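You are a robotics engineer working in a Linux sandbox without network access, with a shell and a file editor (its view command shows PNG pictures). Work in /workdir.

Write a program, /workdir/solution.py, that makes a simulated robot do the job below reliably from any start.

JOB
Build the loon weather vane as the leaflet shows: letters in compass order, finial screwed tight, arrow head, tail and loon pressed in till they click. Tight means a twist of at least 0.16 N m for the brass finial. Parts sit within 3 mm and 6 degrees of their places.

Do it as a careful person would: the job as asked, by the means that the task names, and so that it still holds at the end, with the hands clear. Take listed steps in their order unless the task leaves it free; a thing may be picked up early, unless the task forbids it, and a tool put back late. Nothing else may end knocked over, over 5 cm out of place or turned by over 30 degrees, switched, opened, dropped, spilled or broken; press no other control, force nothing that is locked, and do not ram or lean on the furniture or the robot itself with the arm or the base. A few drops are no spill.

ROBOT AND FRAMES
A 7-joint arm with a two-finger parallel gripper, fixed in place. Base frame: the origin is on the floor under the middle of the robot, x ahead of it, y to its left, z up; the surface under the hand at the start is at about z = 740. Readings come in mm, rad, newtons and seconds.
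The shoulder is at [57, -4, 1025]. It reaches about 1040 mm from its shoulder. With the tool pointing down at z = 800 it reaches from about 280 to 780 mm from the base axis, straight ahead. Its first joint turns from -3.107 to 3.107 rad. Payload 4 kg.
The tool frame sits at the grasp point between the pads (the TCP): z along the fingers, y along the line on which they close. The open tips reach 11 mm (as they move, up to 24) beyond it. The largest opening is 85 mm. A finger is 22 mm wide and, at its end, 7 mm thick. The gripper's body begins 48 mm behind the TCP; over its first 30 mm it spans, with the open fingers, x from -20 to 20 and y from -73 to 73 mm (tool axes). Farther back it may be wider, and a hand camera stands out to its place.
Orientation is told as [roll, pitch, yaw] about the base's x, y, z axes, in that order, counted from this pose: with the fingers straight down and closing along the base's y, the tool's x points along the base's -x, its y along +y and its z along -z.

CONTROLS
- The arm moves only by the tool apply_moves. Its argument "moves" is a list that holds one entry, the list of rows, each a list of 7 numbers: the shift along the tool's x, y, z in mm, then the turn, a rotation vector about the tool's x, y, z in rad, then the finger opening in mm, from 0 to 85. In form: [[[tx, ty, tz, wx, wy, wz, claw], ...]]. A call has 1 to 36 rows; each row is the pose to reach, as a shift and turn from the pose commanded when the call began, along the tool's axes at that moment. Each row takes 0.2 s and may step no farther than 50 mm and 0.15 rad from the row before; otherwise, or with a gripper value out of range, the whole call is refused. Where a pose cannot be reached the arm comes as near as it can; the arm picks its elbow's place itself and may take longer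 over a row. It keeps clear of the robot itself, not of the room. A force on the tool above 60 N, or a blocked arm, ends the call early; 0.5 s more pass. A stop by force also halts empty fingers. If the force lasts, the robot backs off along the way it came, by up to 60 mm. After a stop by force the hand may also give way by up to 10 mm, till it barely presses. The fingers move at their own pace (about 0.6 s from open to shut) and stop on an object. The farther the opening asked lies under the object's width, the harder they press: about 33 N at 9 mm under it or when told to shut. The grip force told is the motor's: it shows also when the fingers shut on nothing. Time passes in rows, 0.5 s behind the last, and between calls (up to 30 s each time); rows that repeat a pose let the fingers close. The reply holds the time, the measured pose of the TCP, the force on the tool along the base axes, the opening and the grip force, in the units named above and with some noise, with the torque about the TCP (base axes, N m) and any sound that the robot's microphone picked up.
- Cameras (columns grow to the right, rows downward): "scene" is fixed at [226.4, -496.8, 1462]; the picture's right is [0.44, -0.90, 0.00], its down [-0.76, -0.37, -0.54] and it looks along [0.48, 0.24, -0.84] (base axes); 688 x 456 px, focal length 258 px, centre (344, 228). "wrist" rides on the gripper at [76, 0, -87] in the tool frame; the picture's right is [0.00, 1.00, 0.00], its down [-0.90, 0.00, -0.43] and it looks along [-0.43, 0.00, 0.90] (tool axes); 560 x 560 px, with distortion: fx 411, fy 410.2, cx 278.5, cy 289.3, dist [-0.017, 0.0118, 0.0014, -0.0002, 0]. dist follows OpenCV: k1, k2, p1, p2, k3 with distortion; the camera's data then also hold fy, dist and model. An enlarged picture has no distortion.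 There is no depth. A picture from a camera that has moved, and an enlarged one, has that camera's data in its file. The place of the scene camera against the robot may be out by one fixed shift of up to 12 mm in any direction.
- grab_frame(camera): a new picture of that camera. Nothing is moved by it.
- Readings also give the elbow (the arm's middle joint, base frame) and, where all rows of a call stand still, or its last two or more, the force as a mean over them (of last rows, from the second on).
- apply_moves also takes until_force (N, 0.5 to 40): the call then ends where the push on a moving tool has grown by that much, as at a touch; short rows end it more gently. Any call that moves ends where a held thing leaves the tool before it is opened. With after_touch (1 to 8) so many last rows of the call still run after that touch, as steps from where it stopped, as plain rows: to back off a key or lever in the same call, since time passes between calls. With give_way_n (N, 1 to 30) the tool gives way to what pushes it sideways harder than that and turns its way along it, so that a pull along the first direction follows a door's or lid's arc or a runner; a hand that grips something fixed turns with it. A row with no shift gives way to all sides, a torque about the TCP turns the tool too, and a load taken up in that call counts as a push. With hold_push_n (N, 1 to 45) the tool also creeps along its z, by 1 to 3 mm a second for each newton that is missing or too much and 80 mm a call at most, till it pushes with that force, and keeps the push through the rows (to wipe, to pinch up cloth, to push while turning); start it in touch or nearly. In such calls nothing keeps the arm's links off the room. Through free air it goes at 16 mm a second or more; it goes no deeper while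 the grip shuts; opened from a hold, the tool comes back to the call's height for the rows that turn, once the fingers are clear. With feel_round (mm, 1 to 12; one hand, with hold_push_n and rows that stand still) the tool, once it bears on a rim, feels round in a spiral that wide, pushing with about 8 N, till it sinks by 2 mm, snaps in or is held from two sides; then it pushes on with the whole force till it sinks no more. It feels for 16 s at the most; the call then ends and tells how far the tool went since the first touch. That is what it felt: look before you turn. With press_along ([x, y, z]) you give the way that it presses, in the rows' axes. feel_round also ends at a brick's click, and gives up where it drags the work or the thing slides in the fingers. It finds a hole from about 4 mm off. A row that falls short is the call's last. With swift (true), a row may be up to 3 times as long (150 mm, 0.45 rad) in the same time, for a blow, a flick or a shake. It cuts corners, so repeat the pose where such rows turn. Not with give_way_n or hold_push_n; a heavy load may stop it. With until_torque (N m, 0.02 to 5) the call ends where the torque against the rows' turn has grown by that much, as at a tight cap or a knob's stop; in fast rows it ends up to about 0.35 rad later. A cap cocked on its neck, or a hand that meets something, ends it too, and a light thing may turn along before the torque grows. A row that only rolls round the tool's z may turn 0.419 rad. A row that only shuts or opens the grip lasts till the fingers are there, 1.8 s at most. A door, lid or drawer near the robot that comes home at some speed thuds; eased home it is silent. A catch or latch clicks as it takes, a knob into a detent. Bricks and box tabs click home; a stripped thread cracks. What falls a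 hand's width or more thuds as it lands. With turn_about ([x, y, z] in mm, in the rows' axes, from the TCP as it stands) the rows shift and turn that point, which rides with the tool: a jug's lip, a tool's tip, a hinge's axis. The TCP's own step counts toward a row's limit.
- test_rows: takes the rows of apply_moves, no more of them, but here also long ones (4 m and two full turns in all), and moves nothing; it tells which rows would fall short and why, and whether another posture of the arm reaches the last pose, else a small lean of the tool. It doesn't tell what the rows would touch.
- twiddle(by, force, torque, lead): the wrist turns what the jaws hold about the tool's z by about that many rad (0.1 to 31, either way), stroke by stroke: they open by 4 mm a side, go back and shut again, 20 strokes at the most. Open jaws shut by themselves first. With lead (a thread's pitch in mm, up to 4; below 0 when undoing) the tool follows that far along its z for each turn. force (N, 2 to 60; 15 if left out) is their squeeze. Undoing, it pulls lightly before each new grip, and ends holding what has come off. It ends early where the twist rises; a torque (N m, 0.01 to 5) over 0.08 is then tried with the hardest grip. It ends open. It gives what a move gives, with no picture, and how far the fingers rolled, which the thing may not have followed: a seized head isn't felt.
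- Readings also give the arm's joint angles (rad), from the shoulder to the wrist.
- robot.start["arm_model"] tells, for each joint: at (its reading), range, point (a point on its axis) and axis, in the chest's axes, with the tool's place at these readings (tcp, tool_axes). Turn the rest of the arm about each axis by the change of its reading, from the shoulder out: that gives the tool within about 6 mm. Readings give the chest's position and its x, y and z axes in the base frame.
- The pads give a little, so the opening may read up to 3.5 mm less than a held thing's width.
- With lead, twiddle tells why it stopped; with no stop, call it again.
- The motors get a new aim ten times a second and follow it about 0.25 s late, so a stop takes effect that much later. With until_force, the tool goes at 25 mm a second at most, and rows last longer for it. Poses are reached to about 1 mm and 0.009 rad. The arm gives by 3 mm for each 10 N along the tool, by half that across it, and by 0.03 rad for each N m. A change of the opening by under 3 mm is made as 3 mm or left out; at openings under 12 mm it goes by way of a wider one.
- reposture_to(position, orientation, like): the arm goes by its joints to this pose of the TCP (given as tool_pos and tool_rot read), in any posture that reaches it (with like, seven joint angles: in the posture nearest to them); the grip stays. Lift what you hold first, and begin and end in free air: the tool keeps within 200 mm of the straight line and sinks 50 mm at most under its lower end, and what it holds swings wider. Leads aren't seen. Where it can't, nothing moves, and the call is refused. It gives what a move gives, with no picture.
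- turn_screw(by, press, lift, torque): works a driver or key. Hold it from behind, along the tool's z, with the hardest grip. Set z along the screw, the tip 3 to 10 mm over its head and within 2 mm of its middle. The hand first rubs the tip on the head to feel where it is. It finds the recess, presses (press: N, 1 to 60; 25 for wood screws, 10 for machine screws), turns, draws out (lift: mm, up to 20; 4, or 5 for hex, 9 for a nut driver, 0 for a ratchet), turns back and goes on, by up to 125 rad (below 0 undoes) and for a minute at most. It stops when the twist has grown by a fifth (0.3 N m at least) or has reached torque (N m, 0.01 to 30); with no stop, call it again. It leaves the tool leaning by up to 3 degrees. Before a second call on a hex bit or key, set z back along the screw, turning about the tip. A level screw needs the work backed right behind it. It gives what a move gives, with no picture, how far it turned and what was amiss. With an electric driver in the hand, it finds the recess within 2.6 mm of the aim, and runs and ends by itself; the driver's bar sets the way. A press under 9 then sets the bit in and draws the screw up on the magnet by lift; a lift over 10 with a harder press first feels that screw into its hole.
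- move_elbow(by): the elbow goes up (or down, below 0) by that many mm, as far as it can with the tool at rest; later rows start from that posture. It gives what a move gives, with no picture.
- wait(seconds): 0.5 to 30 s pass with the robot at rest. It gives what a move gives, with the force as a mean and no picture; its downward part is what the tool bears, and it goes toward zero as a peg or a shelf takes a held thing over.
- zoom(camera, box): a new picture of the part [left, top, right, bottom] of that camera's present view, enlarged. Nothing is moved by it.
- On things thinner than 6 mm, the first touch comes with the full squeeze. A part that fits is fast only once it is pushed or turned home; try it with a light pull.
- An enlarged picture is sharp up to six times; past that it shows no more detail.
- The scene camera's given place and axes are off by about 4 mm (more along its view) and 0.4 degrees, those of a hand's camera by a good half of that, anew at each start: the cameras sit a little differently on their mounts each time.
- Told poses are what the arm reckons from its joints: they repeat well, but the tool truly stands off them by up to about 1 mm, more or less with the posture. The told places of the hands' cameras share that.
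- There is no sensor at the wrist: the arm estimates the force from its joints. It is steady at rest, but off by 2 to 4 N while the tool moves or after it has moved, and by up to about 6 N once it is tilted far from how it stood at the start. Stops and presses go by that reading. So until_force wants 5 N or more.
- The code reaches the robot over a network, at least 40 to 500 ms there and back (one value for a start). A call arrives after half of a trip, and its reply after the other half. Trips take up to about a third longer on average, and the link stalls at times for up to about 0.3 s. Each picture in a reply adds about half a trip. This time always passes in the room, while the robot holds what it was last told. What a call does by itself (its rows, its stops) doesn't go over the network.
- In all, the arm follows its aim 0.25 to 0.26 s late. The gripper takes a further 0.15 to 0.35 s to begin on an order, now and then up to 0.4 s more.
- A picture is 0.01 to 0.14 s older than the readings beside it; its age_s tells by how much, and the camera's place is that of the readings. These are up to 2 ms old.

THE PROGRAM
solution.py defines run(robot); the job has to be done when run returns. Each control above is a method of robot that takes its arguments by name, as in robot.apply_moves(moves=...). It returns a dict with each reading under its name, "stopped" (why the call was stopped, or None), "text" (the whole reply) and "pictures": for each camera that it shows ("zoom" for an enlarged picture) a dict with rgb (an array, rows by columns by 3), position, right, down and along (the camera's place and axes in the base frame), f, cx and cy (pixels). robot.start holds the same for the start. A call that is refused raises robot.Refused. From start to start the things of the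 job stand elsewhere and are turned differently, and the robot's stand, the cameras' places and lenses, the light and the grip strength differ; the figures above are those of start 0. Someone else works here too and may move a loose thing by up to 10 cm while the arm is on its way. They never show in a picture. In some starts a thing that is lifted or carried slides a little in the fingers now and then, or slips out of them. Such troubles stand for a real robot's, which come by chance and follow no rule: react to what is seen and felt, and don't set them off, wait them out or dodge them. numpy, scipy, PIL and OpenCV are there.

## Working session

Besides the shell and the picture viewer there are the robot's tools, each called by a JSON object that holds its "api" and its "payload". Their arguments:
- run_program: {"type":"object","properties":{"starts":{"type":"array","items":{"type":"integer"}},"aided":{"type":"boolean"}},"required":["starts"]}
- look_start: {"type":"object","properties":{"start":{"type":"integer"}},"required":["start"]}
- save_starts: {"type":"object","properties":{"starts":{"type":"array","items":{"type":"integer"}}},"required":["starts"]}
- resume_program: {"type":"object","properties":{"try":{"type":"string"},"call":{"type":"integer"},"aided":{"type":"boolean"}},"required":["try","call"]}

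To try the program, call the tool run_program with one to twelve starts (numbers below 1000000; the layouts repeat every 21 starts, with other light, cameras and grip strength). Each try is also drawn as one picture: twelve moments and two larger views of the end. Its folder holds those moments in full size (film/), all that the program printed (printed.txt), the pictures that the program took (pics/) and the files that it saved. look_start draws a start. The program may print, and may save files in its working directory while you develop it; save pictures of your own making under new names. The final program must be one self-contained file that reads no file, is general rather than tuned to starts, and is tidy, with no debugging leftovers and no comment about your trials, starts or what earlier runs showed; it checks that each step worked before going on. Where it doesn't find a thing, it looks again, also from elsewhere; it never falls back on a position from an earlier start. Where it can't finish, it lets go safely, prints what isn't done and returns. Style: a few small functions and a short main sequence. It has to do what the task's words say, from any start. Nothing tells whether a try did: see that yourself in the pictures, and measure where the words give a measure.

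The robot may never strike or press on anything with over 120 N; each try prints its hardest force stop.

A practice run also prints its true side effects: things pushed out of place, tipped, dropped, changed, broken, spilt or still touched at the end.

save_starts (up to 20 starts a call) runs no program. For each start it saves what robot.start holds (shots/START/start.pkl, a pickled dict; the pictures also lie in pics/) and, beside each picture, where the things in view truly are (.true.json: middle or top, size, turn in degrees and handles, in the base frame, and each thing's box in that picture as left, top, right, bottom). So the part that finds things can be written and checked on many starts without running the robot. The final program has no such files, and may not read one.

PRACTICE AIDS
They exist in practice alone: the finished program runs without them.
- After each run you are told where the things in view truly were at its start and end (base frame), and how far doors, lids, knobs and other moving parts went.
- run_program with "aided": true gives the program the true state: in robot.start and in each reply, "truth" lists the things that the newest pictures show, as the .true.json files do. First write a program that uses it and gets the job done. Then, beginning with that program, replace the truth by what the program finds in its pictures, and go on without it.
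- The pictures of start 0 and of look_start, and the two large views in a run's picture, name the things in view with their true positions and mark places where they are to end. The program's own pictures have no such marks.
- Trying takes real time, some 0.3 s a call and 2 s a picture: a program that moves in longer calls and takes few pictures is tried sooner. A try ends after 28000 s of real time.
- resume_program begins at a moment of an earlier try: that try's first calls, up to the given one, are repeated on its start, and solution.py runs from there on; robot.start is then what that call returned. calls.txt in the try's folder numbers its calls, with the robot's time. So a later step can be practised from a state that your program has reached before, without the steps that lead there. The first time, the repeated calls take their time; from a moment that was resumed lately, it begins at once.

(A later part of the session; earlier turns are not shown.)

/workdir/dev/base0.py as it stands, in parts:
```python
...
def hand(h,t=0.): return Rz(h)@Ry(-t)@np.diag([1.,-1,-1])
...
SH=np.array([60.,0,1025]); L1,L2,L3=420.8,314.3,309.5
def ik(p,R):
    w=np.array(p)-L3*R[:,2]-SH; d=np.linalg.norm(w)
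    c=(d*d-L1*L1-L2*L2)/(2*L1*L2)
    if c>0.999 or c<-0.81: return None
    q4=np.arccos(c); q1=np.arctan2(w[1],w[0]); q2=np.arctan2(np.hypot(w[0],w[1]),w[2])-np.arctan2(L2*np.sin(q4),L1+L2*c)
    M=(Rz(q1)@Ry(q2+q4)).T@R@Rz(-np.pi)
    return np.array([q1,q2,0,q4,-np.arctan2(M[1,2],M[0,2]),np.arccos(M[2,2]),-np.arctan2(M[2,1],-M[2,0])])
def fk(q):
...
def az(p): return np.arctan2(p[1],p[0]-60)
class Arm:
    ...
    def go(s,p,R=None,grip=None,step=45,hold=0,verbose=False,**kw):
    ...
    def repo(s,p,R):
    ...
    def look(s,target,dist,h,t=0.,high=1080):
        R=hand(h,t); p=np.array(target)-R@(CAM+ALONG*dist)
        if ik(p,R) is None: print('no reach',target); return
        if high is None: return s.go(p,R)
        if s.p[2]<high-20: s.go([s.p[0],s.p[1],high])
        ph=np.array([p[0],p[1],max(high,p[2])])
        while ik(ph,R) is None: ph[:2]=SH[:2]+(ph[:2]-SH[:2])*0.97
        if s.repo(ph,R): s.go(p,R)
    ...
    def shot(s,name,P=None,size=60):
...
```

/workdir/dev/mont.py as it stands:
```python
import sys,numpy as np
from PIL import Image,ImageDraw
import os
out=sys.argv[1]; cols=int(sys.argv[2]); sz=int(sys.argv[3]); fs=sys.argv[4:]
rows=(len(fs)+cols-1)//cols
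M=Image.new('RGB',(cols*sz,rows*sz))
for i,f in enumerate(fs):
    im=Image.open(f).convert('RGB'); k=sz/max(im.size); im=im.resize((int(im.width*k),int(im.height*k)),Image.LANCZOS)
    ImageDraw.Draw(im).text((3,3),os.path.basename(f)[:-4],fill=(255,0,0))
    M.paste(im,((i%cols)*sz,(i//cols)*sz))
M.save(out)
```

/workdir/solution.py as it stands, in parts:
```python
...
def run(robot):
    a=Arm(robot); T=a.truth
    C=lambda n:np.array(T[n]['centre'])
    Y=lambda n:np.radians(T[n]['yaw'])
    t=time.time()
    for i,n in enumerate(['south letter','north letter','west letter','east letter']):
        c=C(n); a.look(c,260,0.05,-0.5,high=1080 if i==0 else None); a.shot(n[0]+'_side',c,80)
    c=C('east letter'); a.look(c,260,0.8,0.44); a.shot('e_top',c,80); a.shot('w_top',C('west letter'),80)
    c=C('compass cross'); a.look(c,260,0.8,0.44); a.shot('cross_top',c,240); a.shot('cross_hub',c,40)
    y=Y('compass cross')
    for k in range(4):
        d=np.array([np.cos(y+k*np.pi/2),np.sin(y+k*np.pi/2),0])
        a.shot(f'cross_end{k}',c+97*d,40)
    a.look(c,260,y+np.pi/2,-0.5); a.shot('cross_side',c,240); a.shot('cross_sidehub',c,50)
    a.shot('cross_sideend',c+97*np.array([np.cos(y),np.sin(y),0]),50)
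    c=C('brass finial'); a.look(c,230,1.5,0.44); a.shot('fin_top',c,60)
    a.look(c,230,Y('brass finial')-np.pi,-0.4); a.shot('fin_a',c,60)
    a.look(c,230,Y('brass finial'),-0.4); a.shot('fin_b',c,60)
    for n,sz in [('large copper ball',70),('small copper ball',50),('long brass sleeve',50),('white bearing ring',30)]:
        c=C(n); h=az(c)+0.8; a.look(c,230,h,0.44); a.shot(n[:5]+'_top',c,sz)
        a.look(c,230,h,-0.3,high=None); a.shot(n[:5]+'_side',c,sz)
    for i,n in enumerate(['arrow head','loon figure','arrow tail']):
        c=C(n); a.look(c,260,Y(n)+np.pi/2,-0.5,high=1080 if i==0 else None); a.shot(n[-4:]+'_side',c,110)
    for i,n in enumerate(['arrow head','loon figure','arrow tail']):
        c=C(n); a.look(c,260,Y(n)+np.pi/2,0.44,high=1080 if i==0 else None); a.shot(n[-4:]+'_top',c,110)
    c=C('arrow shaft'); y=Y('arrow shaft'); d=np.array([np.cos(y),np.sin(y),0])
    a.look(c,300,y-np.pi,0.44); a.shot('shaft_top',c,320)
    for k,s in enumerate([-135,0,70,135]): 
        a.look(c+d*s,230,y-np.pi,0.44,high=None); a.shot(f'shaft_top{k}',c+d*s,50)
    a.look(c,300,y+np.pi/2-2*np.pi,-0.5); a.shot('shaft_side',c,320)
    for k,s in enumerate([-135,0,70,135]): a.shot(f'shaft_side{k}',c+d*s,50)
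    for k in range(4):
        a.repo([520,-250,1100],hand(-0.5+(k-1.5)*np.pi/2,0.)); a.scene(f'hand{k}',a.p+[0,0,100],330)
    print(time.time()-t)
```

View /workdir/v/a.png

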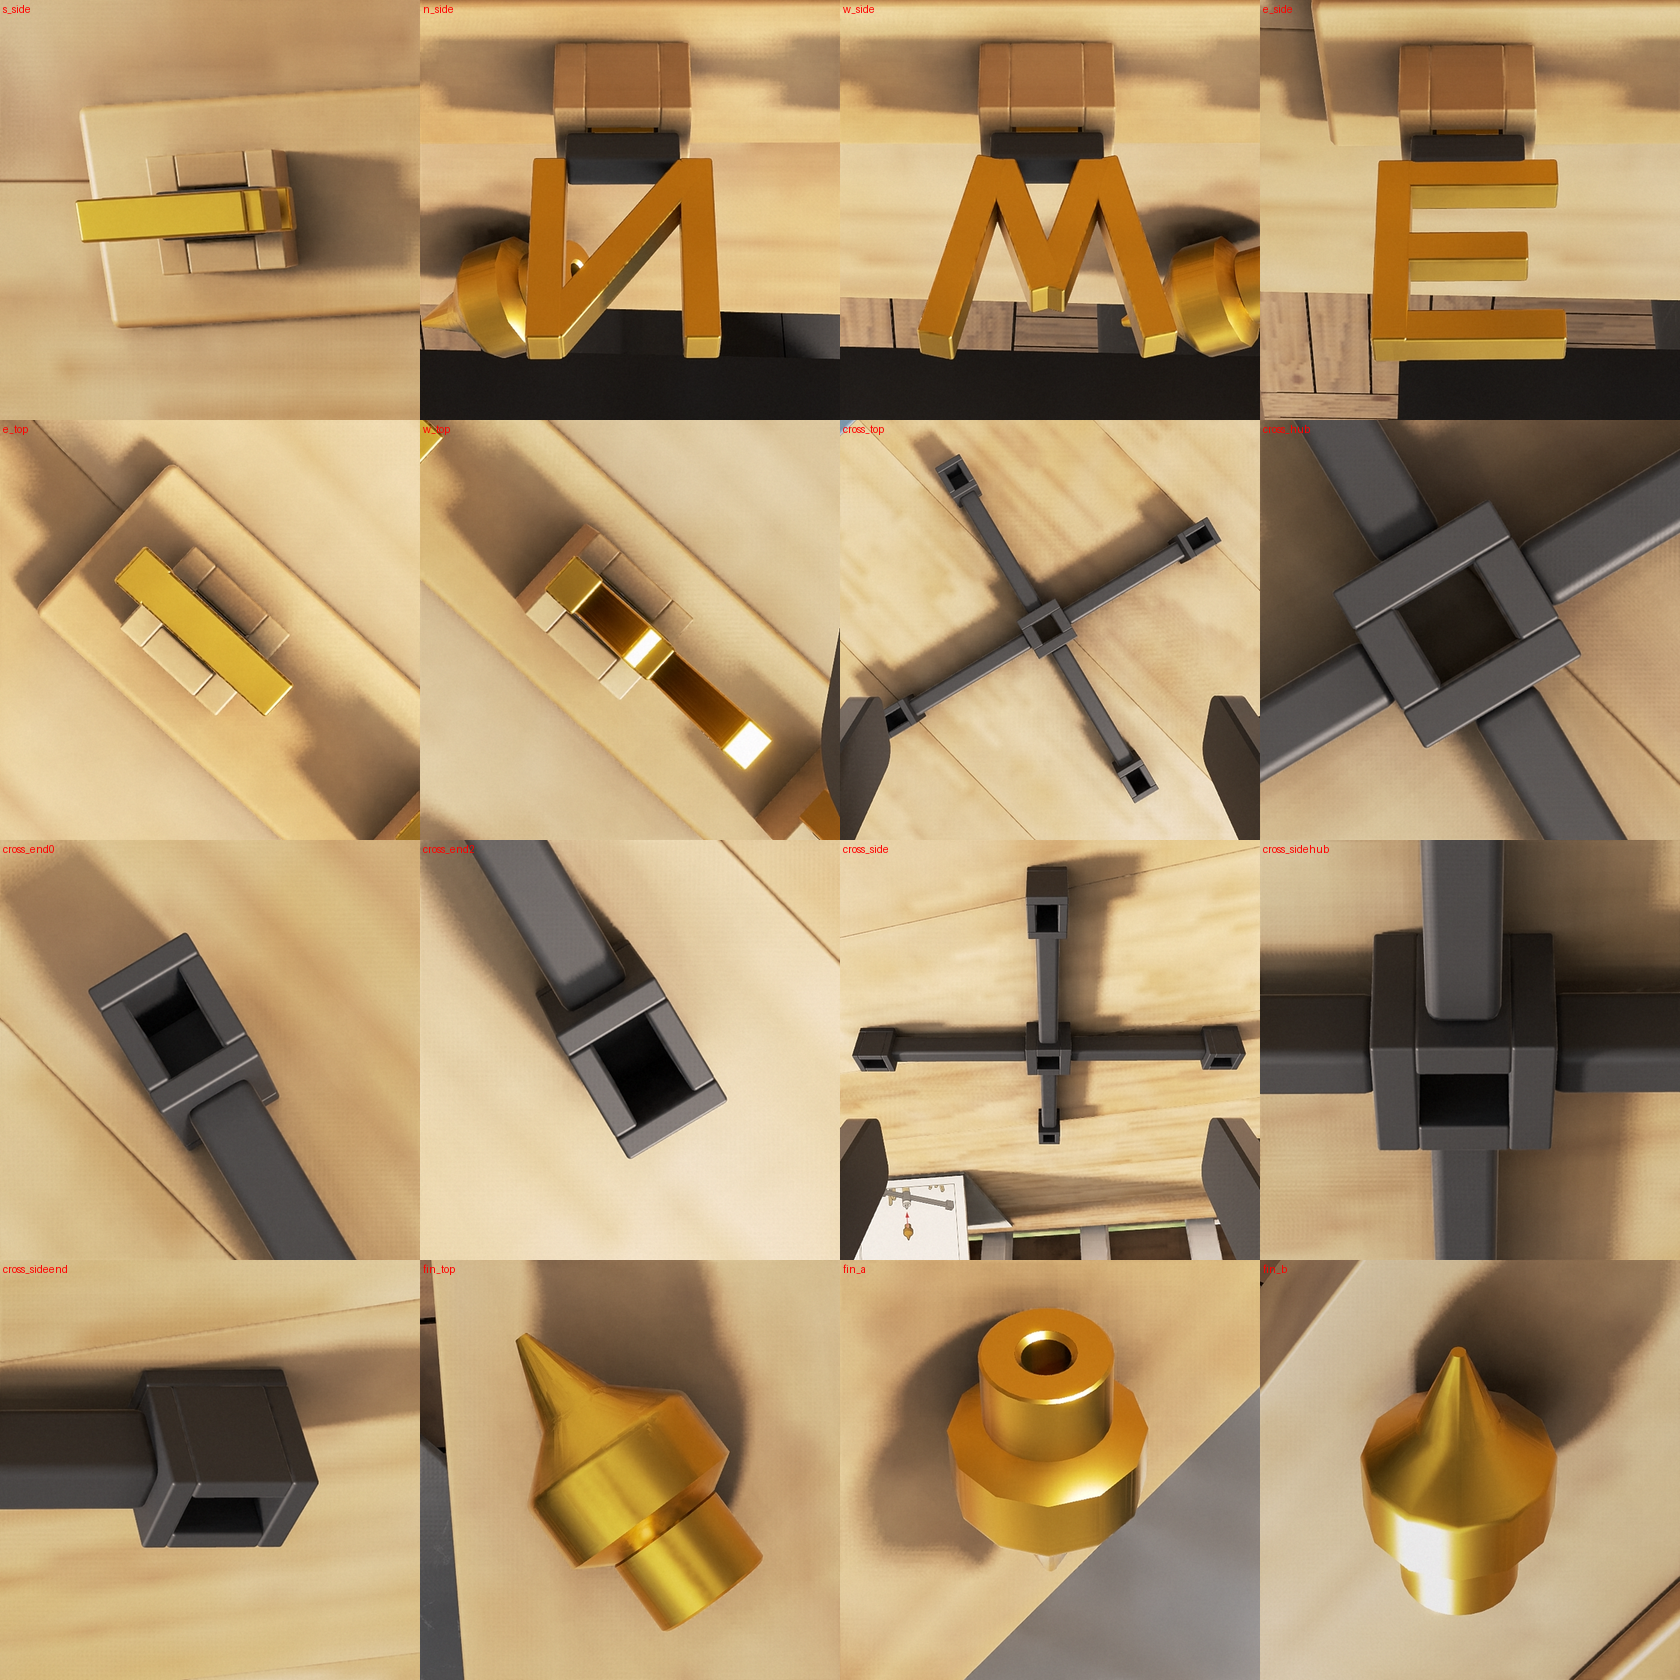

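View /workdir/v/b.png

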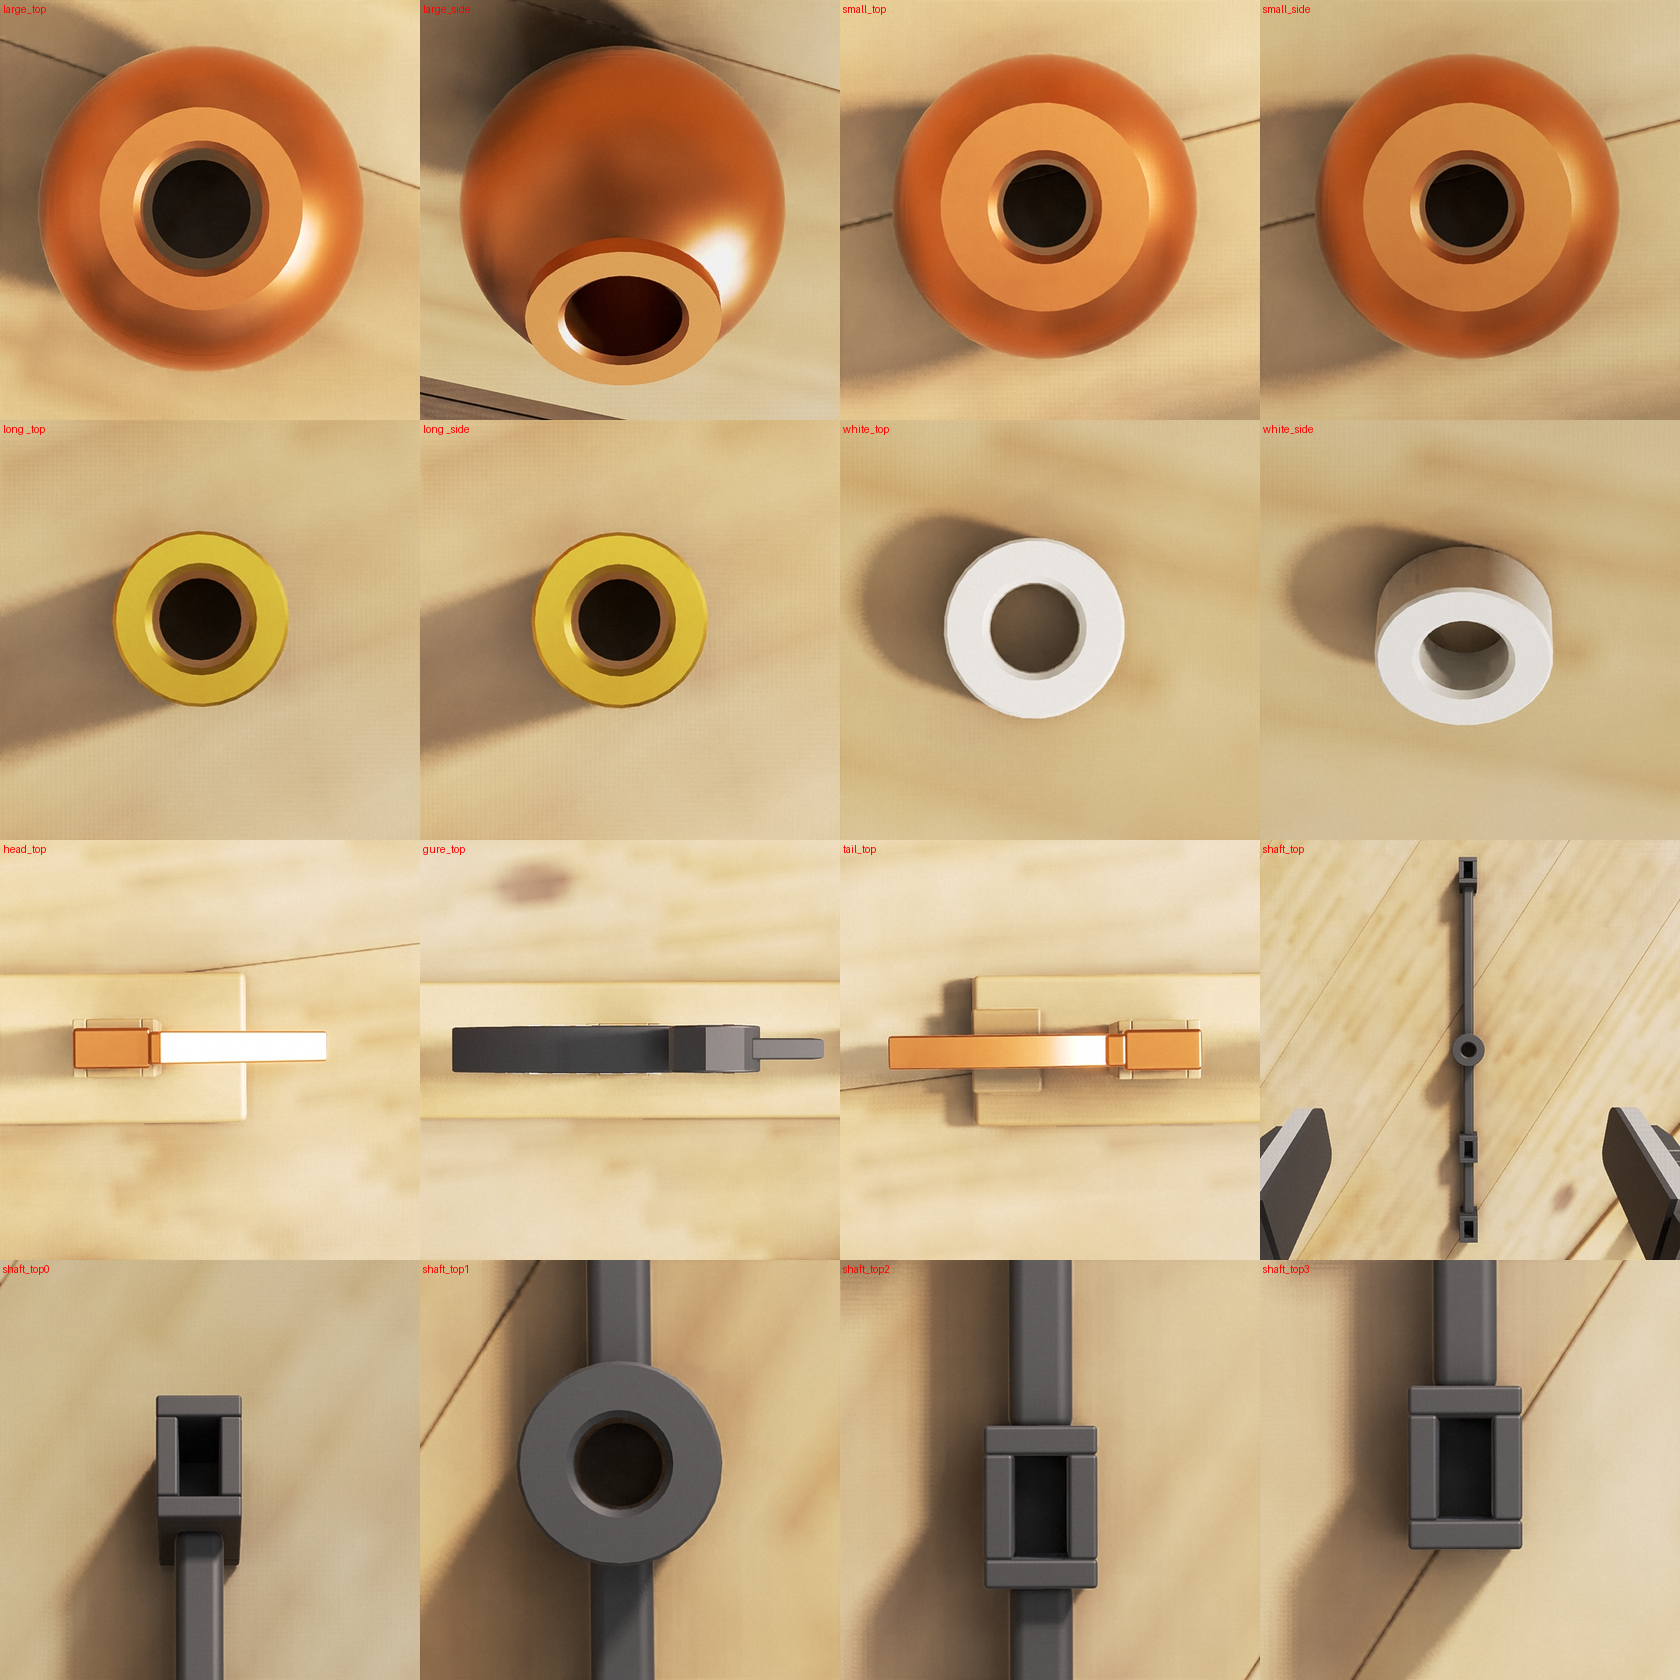

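View /workdir/v/c.png

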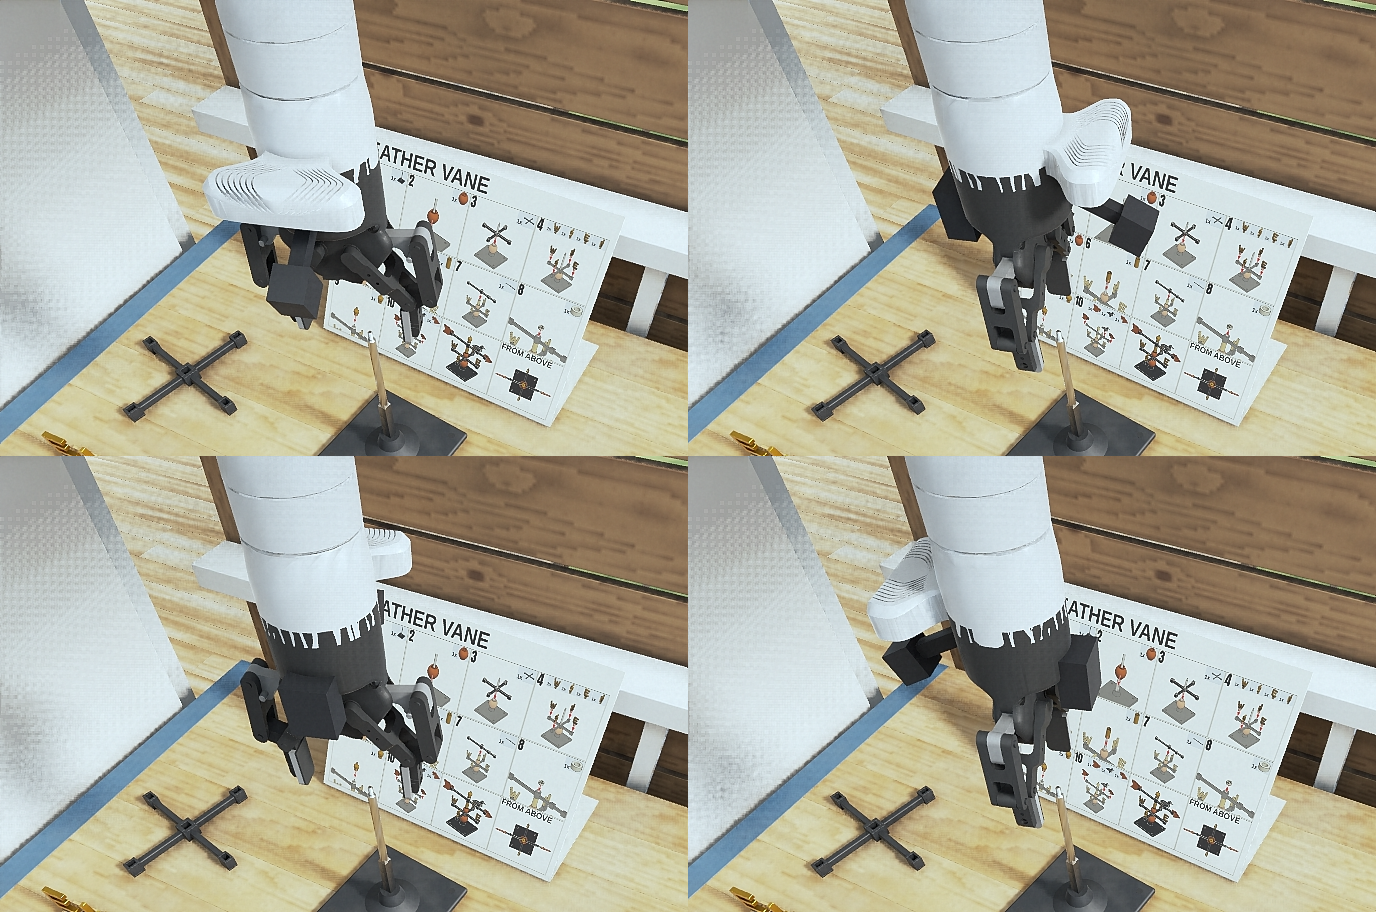

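```bash
cd /workdir; cat dev/base0.py > solution.py; cat >> solution.py <<'EOF'
def run(robot):
    a=Arm(robot); T=a.truth
    C=lambda n:np.array(T[n]['centre'])
    Y=lambda n:np.radians(T[n]['yaw'])
    t=time.time()
    def lift(z=1100):
        p=a.p; p[2]=z
        while ik(p,a.R) is None: p[:2]=SH[:2]+(p[:2]-SH[:2])*0.98
        a.go(p)
    a.repo([350,400,1100],hand(0.9,0))
    for i,n in enumerate(['arrow head','loon figure','arrow tail']):
        c=C(n); a.look(c,260,Y(n)+np.pi/2,-0.45,high=1100); a.shot(n[-4:]+'_side',c,110)
    c=C('arrow shaft'); y=Y('arrow shaft'); d=np.array([np.cos(y),np.sin(y),0])
    a.look(c,260,y-np.pi/2,-0.3,high=1100); a.shot('shaft_side',c,320)
    for k,s in enumerate([-135,0,70,135]): a.shot(f'shaft_side{k}',c+d*s,50)
    spots=[(440,480),(440,560),(400,660),(520,520),(600,470),(640,390),(650,290)]
    for n,sp in zip(['south letter','north letter','west letter','east letter','arrow head','loon figure','arrow tail'],spots):
        c=C(n); y=Y(n); top=T[n]['foot_top_z'][1]; foot=T[n]['foot_top_z'][0]; k=n[0] if 'letter' in n else n[-4:]
        d=np.array([np.cos(y),np.sin(y),0]); off={'arrow head':-22,'arrow tail':26,'loon figure':0}.get(n,0)
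        g=c+d*off; g[2]=top+(0 if 'letter' in n else -5 if 'loon' in n else 3)
        h=y+np.pi
        lift(); a.repo([g[0],g[1],1050],hand(h,0)) or a.repo([g[0]*.93,g[1]*.93,1050],hand(h,0))
        a.go(g+[0,0,60],hand(h,0),grip=35); a.shot(k+'_pre',c,100)
        a.go(g,hand(h,0)); a.go(g,hand(h,0),grip=0,verbose=True); a.shot(k+'_grip',g+[0,0,-25],80)
        r=a.go(g+[0,0,90],hand(h,0),hold=3); print(n,r['contact_force'],r['grip_width'],r['grasp_force']); a.shot(k+'_held',a.p+[0,0,-25],80)
        if 'letter' not in n:
            lift(); a.go([sp[0],sp[1],1050],hand(h,0)) 
        a.go([sp[0],sp[1],g[2]+90],hand(h,0)); a.go([sp[0],sp[1],g[2]-foot+742],hand(h,0)); a.go(a.p,grip=85); a.go(a.p+[0,0,100])
        a.shot('tmp'); c=C(n); print(T[n])
        a.look(c,210,h,0.44,high=None); a.shot(k+'_flat',c,70 if 'letter' in n else 110)
        a.go(a.p+[0,0,30]); a.look(c,210,h,-0.3,high=None); a.shot(k+'_obl',c,70 if 'letter' in n else 110)
    print(time.time()-t)
EOF
```

```text
(no output)
```

{"api": "run_program", "payload": {"starts": [2], "aided": true}}

```text
start 2: the program ran to its end; ended at 194 s after 143 calls; force stops 2, the hardest at 72 N; side effects: wv stand tipped; picture: runs/007_start2/film.png
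truly, at the start (base frame, mm): weather vane mast middle [492.0, 305.0, 858.0], turned 98.0 degrees; large copper ball middle [326.0, 175.0, 765.0], turned 170.0 degrees; compass cross middle [604.0, 656.0, 750.0], turned 32.0 degrees; north letter middle [335.0, 475.0, 780.0], turned -90.0 degrees; east letter middle [335.0, 615.0, 780.0], turned -90.0 degrees; south letter middle [335.0, 405.0, 780.0], turned -90.0 degrees; west letter middle [335.0, 545.0, 781.0], turned -90.0 degrees; small copper ball middle [279.0, 19.0, 758.0], turned 119.0 degrees; long brass sleeve middle [335.0, -12.0, 761.0], turned -80.0 degrees; arrow shaft middle [590.0, 5.0, 754.0], turned 68.0 degrees; white bearing ring middle [358.0, 107.0, 744.0], turned -171.0 degrees; brass finial middle [271.0, 411.0, 754.0], turned 60.0 degrees; arrow head middle [468.0, -66.0, 777.0], turned -82.0 degrees; loon figure middle [452.0, 45.0, 804.0], turned -82.0 degrees; arrow tail middle [436.0, 158.0, 776.0], turned -82.0 degrees; letter holder middle [335.0, 510.0, 752.0], turned -90.0 degrees
truly, at the end (base frame, mm): weather vane mast middle [492.0, 305.0, 858.0], turned 98.0 degrees; large copper ball middle [326.0, 175.0, 765.0], turned 170.0 degrees; compass cross middle [603.0, 659.0, 750.0], turned 31.0 degrees; north letter middle [412.0, 559.0, 744.0], turned -91.0 degrees; east letter middle [520.0, 521.0, 770.0], turned -90.0 degrees; south letter middle [441.0, 481.0, 770.0], turned -90.0 degrees; west letter middle [453.0, 593.0, 744.0], turned -133.0 degrees; small copper ball middle [279.0, 19.0, 758.0], turned 119.0 degrees; long brass sleeve middle [335.0, -12.0, 761.0], turned -80.0 degrees; arrow shaft middle [590.0, 5.0, 754.0], turned 68.0 degrees; white bearing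 ring middle [358.0, 107.0, 744.0], turned -171.0 degrees; brass finial middle [271.0, 411.0, 754.0], turned 60.0 degrees; arrow head middle [695.0, 177.0, 748.0], turned -82.0 degrees; loon figure middle [669.0, 634.0, 753.0], turned 6.0 degrees; arrow tail middle [680.0, 407.0, 745.0], turned -72.0 degrees; ornament holder middle [667.0, 294.0, 755.0], turned -84.0 degrees
the shoulder); short by 21.0 mm and 0.052 rad)
joints allow a turn about the tool's z of: [4.887, -1.222]
chest position: [0.1, -0.1, 1025.0]
chest axes: [[1.0, 0.0, 0.0], [0.0, 1.0, 0.0], [0.0, 0.0, 1.0]]
stops so far: 2, the hardest at 72 N
loon figure [-2.5, -0.9, 2.0] 0.0 22.2
{'name': 'loon figure', 'centre': [669.0, 634.0, 753.0], 'size': [94.0, 12.0, 65.0], 'yaw': 6.0, 'tilt': 87, 'foot_top_z': [733.0, 772.0]}
no reach [669. 634. 753.]
no reach [669. 634. 753.]
unreachable [np.float64(677.067296091046), np.float64(380.3201031445264), 1050]
unreachable [np.float64(629.6725853646728), np.float64(353.6976959244096), 1050]
clock: 174.9
tool_pos: [681.6, 381.4, 796.9]
tool_rot: [-0.002, 0.023, -1.409]
contact_force: [-3.2, -0.7, 0.4]
ft_torque: [0.2, -0.37, 0.01]
grip_width: 35.3
grasp_force: 0.0
joint angles: [0.559, 1.368, 0.213, 0.209, -0.232, 1.562, 1.218]
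elbow: [412.9, 213.9, 1108.2]
joints allow a turn about the tool's z of: [4.189, -1.745]
chest position: [-0.2, 0.1, 1024.9]
chest axes: [[1.0, 0.0, 0.0], [0.0, 1.0, 0.0], [0.0, 0.0, 1.0]]
stops so far: 3, the hardest at 72 N
stopped in row 2: the arm was blocked (hand on something outside); the commanded pose is now the measured one
clock: 176.3
tool_pos: [680.9, 384.0, 778.5]
tool_rot: [0.021, 0.008, -1.413]
contact_force: [-5.5, -1.2, 21.2]
ft_torque: [0.03, -0.15, 0.07]
grip_width: 0.0
grasp_force: 21.1
joint angles: [0.581, 1.346, 0.22, 0.323, -0.216, 1.457, 1.215]
elbow: [406.0, 221.0, 1116.9]
joints allow a turn about the tool's z of: [4.363, -1.92]
chest position: [-0.7, -0.2, 1024.9]
chest axes: [[1.0, 0.0, 0.0005], [0.0, 1.0, 0.0003], [-0.0005, -0.0003, 1.0]]
stops so far: 3, the hardest at 72 N
arrow tail [-1.7, -0.8, 0.6] 0.0 20.4
clock: 187.6
tool_pos: [659.3, 294.1, 805.5]
tool_rot: [0.03, 0.018, -1.405]
contact_force: [-3.5, 0.4, 3.4]
ft_torque: [0.0, -0.3, 0.03]
grip_width: 0.0
grasp_force: 21.4
joint angles: [0.632, 1.08, 0.489, 0.913, -0.471, 1.208, 1.515]
elbow: [364.0, 215.0, 1219.9]
joints allow a turn about the tool's z of: [4.712, -1.92]
chest position: [-0.3, 0.1, 1024.9]
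chest axes: [[1.0, 0.0, 0.0001], [0.0, 1.0, 0.0001], [-0.0001, -0.0001, 1.0]]
stops so far: 4, the hardest at 72 N
stopped in row 2: the arm was blocked (hand on something outside); the commanded pose is now the measured one
{'name': 'arrow tail', 'centre': [680.0, 407.0, 745.0], 'size': [76.0, 10.0, 50.0], 'yaw': -72.0, 'tilt': 90, 'foot_top_z': [739.0, 750.0]}
no reach [680. 407. 745.]
196.50916576385498
```

```bash
cd /workdir/runs/007_start2; grep -v -E "^(joint|elbow|chest|ft_|tool_rot|clock)" printed.txt | cut -c1-170 | head -70; python3 ../../dev/mont.py ../../v/a.png 4 400 head_side.png gure_side.png tail_side.png shaft_side1.png s_pre.png s_grip.png s_held.png n_flat.png n_obl.png w_flat.png e_flat.png e_obl.png head_pre.png head_grip.png head_held.png head_flat.png
```

```text
repo 6.3 [ 0.94  0.44  0.    1.12 -0.    1.58 -0.04] [ 0.948  0.442  0.014  1.117 -0.007  1.585 -0.033] [ 0.1 -0.1 -0.2]
refused it found no way there; nothing moved [-0.05  0.96  0.    0.25  0.12  2.37  0.26]
refused it found no way there; nothing moved [0.12 0.88 0.   0.42 0.01 2.29 0.02]
refused it found no way there; nothing moved [ 0.3   0.93  0.    0.31 -0.1   2.34 -0.22]
refused it found no way there; nothing moved [-0.09  0.88  0.    0.37 -0.1   2.18 -0.34]
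repo 14.5 [ 0.97  0.44  0.    1.28 -0.    1.42  0.6 ] [ 0.946  0.44  -0.044  1.278  0.021  1.424  0.585] [0.  0.1 0.3]
tool_pos: [334.8, 404.7, 810.3]
contact_force: [-2.6, 0.8, 0.9]
grip_width: 7.6
grasp_force: 27.4
south letter [-2.9, -0.5, 1.3] 7.6 26.6
{'name': 'south letter', 'centre': [441.0, 481.0, 771.0], 'size': [34.0, 9.0, 61.0], 'yaw': -90.0, 'tilt': 0, 'foot_top_z': [740.0, 801.0]}
no reach [441. 481. 771.]
repo 36.0 [ 1.05  0.59  0.    1.03 -0.    1.52  0.52] [ 1.028  0.595 -0.033  1.023  0.017  1.525  0.511] [-0.2  0.5 -0.4]
tool_pos: [334.8, 474.6, 810.8]
contact_force: [-2.5, 0.5, 2.6]
grip_width: 7.6
grasp_force: 26.8
north letter [-1.9, -1.1, 0.3] 7.6 26.7
{'name': 'north letter', 'centre': [412.0, 559.0, 744.0], 'size': [34.0, 9.0, 61.0], 'yaw': -91.0, 'tilt': 91, 'foot_top_z': [739.0, 749.0]}
no reach [412. 559. 744.]
repo 58.1 [ 1.1   0.79  0.    0.66 -0.    1.69  0.47] [ 1.089  0.789 -0.035  0.661  0.021  1.689  0.459] [0.1 0.3 0. ]
tool_pos: [335.3, 545.3, 812.4]
contact_force: [-2.3, 0.6, -0.4]
grip_width: 7.6
grasp_force: 26.6
west letter [-1.5, -1.8, 1.1] 7.6 26.6
{'name': 'west letter', 'centre': [453.0, 593.0, 744.0], 'size': [46.0, 9.0, 62.0], 'yaw': -133.0, 'tilt': 91, 'foot_top_z': [739.0, 749.0]}
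no reach [453. 593. 744.]
unreachable [np.float64(335.0), np.float64(615.0), 1050]
repo 82.8 [ 1.16  0.85  0.    0.54 -0.    1.75  0.41] [ 1.154  0.852 -0.005  0.536  0.007  1.756  0.417] [0.4 0.8 0.4]
tool_pos: [335.1, 614.2, 810.4]
contact_force: [-1.4, -0.4, -0.4]
grip_width: 7.6
grasp_force: 26.9
east letter [-1.7, -1.3, 0.2] 7.6 26.8
{'name': 'east letter', 'centre': [520.0, 521.0, 770.0], 'size': [34.0, 9.0, 61.0], 'yaw': -90.0, 'tilt': 0, 'foot_top_z': [740.0, 801.0]}
no reach [520. 521. 770.]
repo 107.2 [-0.11  0.24  0.    1.56 -0.    1.33  1.82] [-0.136  0.246 -0.03   1.562  0.007  1.335  1.815] [-0.1 -0.2 -0.1]
tool_pos: [464.9, -44.0, 804.2]
contact_force: [-1.6, -0.5, 0.7]
grip_width: 14.8
grasp_force: 26.5
arrow head [-1.5, -0.5, -2.2] 14.8 26.4
tool_pos: [590.9, 448.1, 976.6]
contact_force: [-3.2, -0.6, 3.9]
grip_width: 14.8
grasp_force: 26.2
stops so far: 1, the hardest at 72 N
stopped in row 5: the force on the tool passed its limit at 72 N (the readings are from after the stop); the commanded pose is now the measured one
tool_pos: [595.9, 453.6, 975.3]
contact_force: [-3.8, -1.0, 4.5]
grip_width: 15.6
grasp_force: 26.1
stops so far: 2, the hardest at 72 N
stopped in row 3: the force on the tool passed its limit at 72 N (the readings are from after the stop); the commanded pose is now the measured one
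{'name': 'arrow head', 'centre': [682.0, 173.0, 749.0], 'size': [66.0, 10.0, 45.0], 'yaw': -89.0, 'tilt': 103, 'foot_top_z': [738.0, 759.0]}
unreachable [np.float64(669.0), np.float64(634.0), 1050]
unreachable [np.float64(622.1700000000001), np.float64(589.62), 1050]
tool_pos: [638.2, 364.4, 984.1]
contact_force: [-1.3, -0.9, 0.9]
grip_width: 0.0
grasp_force: 22.2
out of reach, approached as far as the arm can: row 1 (row 1: joint 4 at its end (1 is at the shoulder); short by 21.0 mm and 0.052 rad)
stops so far: 2, the hardest at 72 N
loon figure [-2.5, -0.9, 2.0] 0.0 22.2
{'name': 'loon figure', 'centre': [669.0, 634.0, 753.0], 'size': [94.0, 12.0, 65.0], 'yaw': 6.0, 'tilt': 87, 'foot_top_z': [733.0, 772.0]}
no reach [669. 634. 753.]
no reach [669. 634. 753.]
unreachable [np.float64(677.067296091046), np.float64(380.3201031445264), 1050]
```

View /workdir/v/a.png

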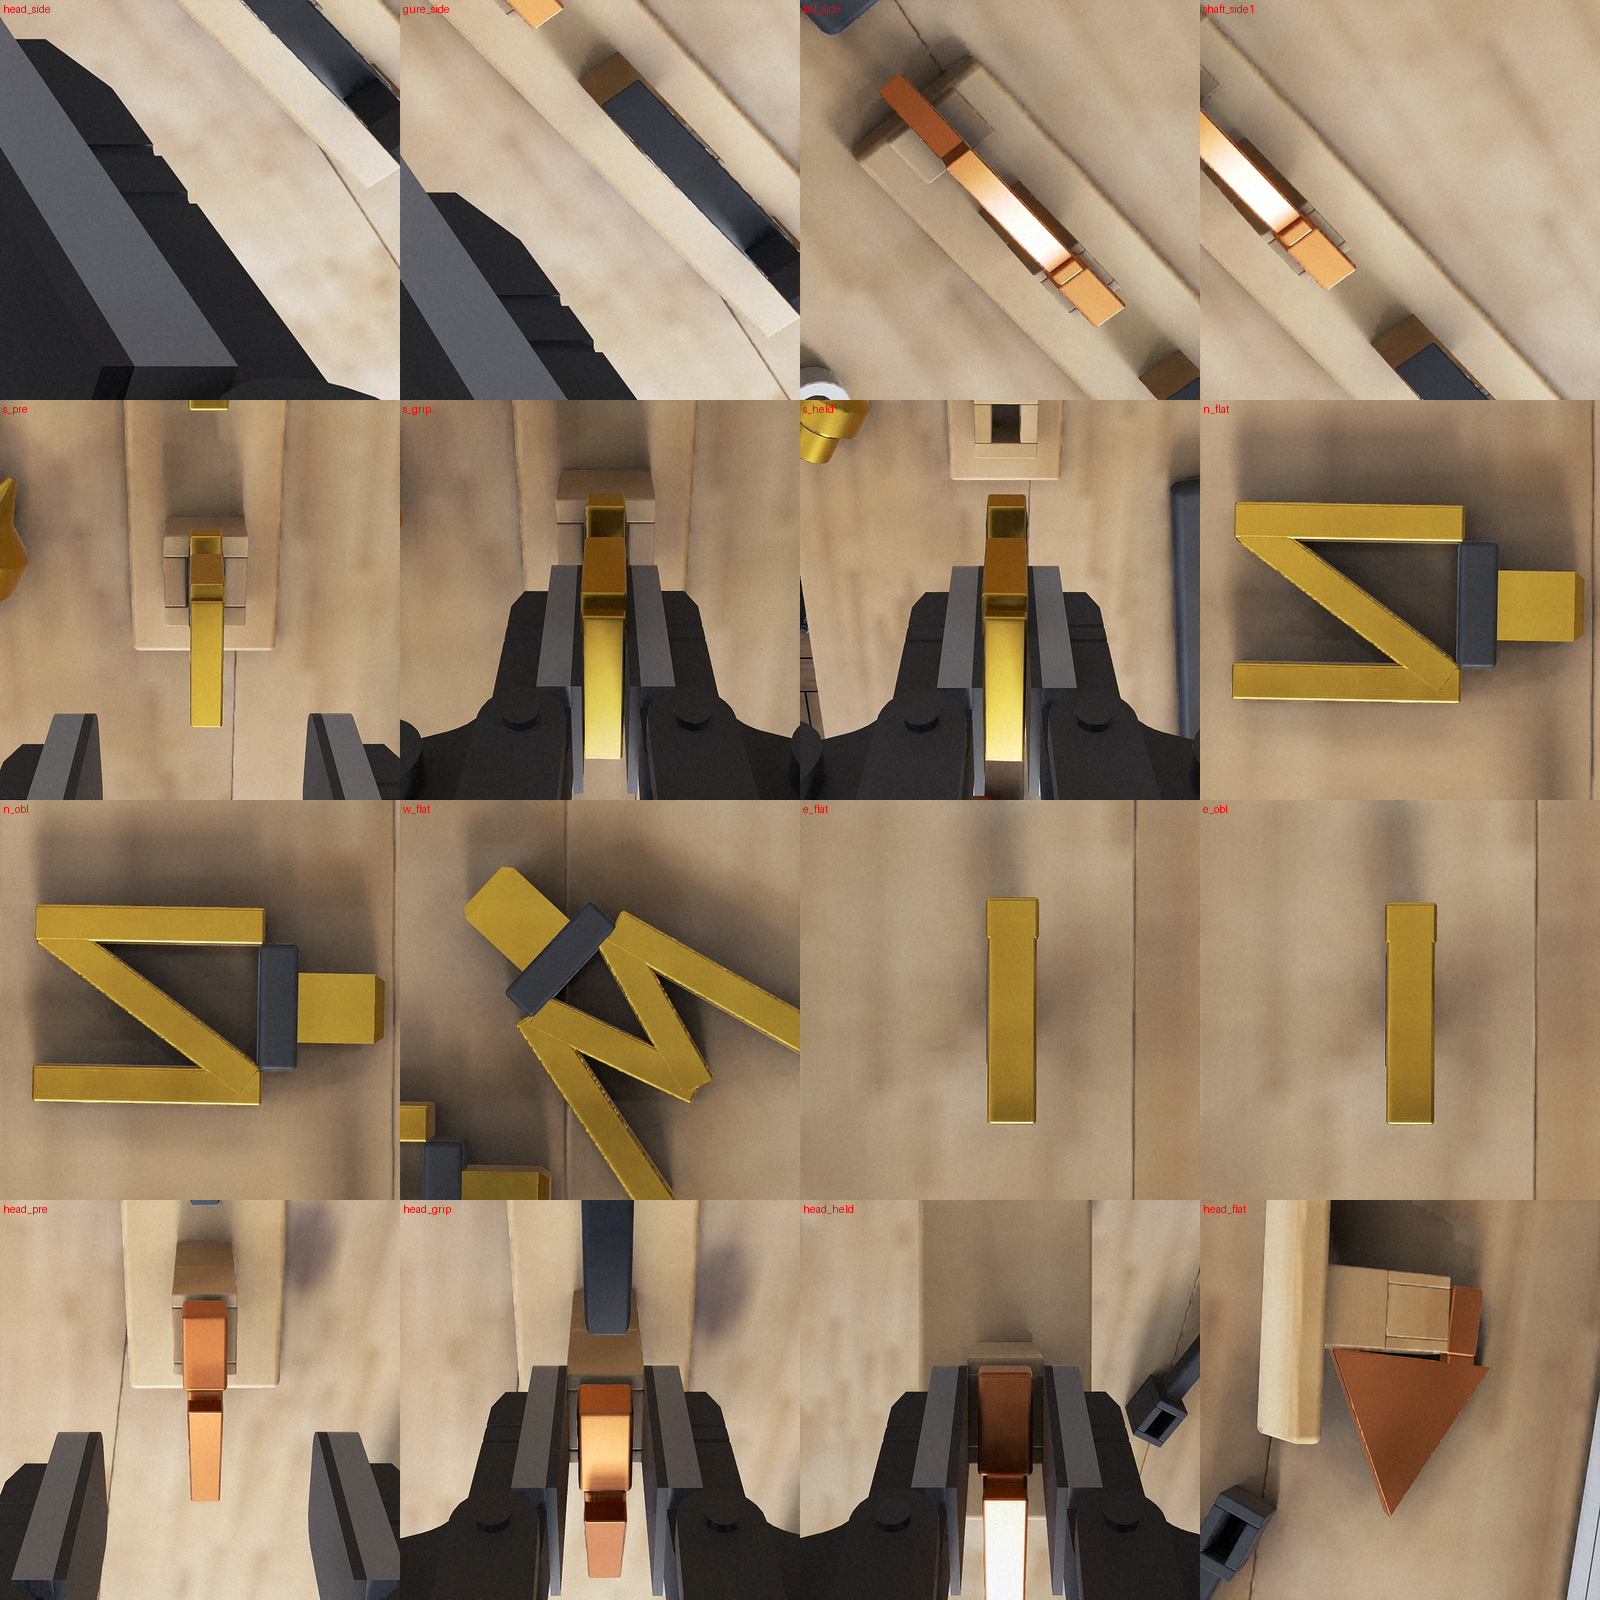

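```bash
cd /workdir; python3 - <<'EOF'
s=open('dev/base0.py').read()
s=s.replace("    return np.array([q1,q2,0,q4,","    if M[2,2]<np.cos(2.0): return None\n    return np.array([q1,q2,0,q4,")
open('dev/base0.py','w').write(s)
EOF
cat dev/base0.py > solution.py; cat >> solution.py <<'EOF'
def run(robot):
    a=Arm(robot); T=a.truth
    C=lambda n:np.array(T[n]['centre'])
    Y=lambda n:np.radians(T[n]['yaw'])
    t=time.time()
    def lift(z=1100):
        p=a.p; p[2]=z
        while ik(p,a.R) is None: p[:2]=SH[:2]+(p[:2]-SH[:2])*0.98
        a.go(p)
    a.repo([350,400,1100],hand(0.9,0))
    for i,n in enumerate(['arrow head','loon figure','arrow tail']):
        c=C(n); a.look(c,260,Y(n)-np.pi/2+[0.2,0.3,0.4][i]*0-0.0 if 0 else az(c)+np.pi-0.25,-0.45,high=1100); a.shot(n[-4:]+'_side',c,110)
    c=C('arrow shaft'); y=Y('arrow shaft'); d=np.array([np.cos(y),np.sin(y),0])
    a.look(c,260,y+np.pi/2,-0.4,high=1100); a.shot('shaft_side',c,320)
    for k,s in enumerate([-135,0,70,135]): a.shot(f'shaft_side{k}',c+d*s,50)
    c=C('south letter'); a.look(c,240,np.pi,-0.45,high=1100); a.shot('s_side',c,80)
    for n in ['north','west','east']:
        c=C(n+' letter'); a.look(c,240,np.pi,-0.45,high=None); a.shot(n[0]+'_side',c,80)
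    spots=[(400,-160),(520,-170),(440,-280)]
    for n,sp in zip(['arrow head','loon figure','arrow tail'],spots):
        c=C(n); y=Y(n); top=T[n]['foot_top_z'][1]; foot=T[n]['foot_top_z'][0]; k=n[-4:]
        d=np.array([np.cos(y),np.sin(y),0]); off={'arrow head':-15,'arrow tail':20,'loon figure':0}.get(n,0)
        g=c+d*off; g[2]=825 if 'loon' in n else 815.5
        h=y
        lift(); a.repo([g[0],g[1],1100],hand(h,0))
        a.go(g+[0,0,60],hand(h,0),grip=35); a.shot(k+'_pre',c,100)
        a.go(g,hand(h,0)); r=a.go(g,hand(h,0),grip=0); a.shot(k+'_grip',g+[0,0,-25],80)
        r=a.go(g+[0,0,90],hand(h,0),hold=3); print(n,r['contact_force'],r['grip_width'],r['grasp_force']); a.shot(k+'_held',a.p+[0,0,-25],80)
        a.go([sp[0],sp[1],g[2]+90],hand(h,0)); a.go([sp[0],sp[1],g[2]-foot+750],hand(h,0)@Rot.from_euler('x',0.2).as_matrix()); a.go(a.p,grip=85); a.go(a.p+[0,0,100],hand(h,0))
        a.shot('tmp'); c=C(n); print(T[n])
        a.look(c,210,h,0.44,high=None); a.shot(k+'_flat',c,70 if 'letter' in n else 110)
        a.go(a.p+[0,0,30]); a.look(c,210,h,-0.3,high=None); a.shot(k+'_obl',c,70 if 'letter' in n else 110)
    c=C('ornament holder'); a.look(c,300,az(c)+np.pi-0.25,-0.3,high=1100); a.shot('oholder',c,330)
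    a.look(c,300,Y('ornament holder')+np.pi/2,0.44,high=1100); a.shot('oholder_top',c,330)
    print(T['ornament holder'],T['letter holder'])
    print(time.time()-t)
EOF
```

```text
(no output)
```

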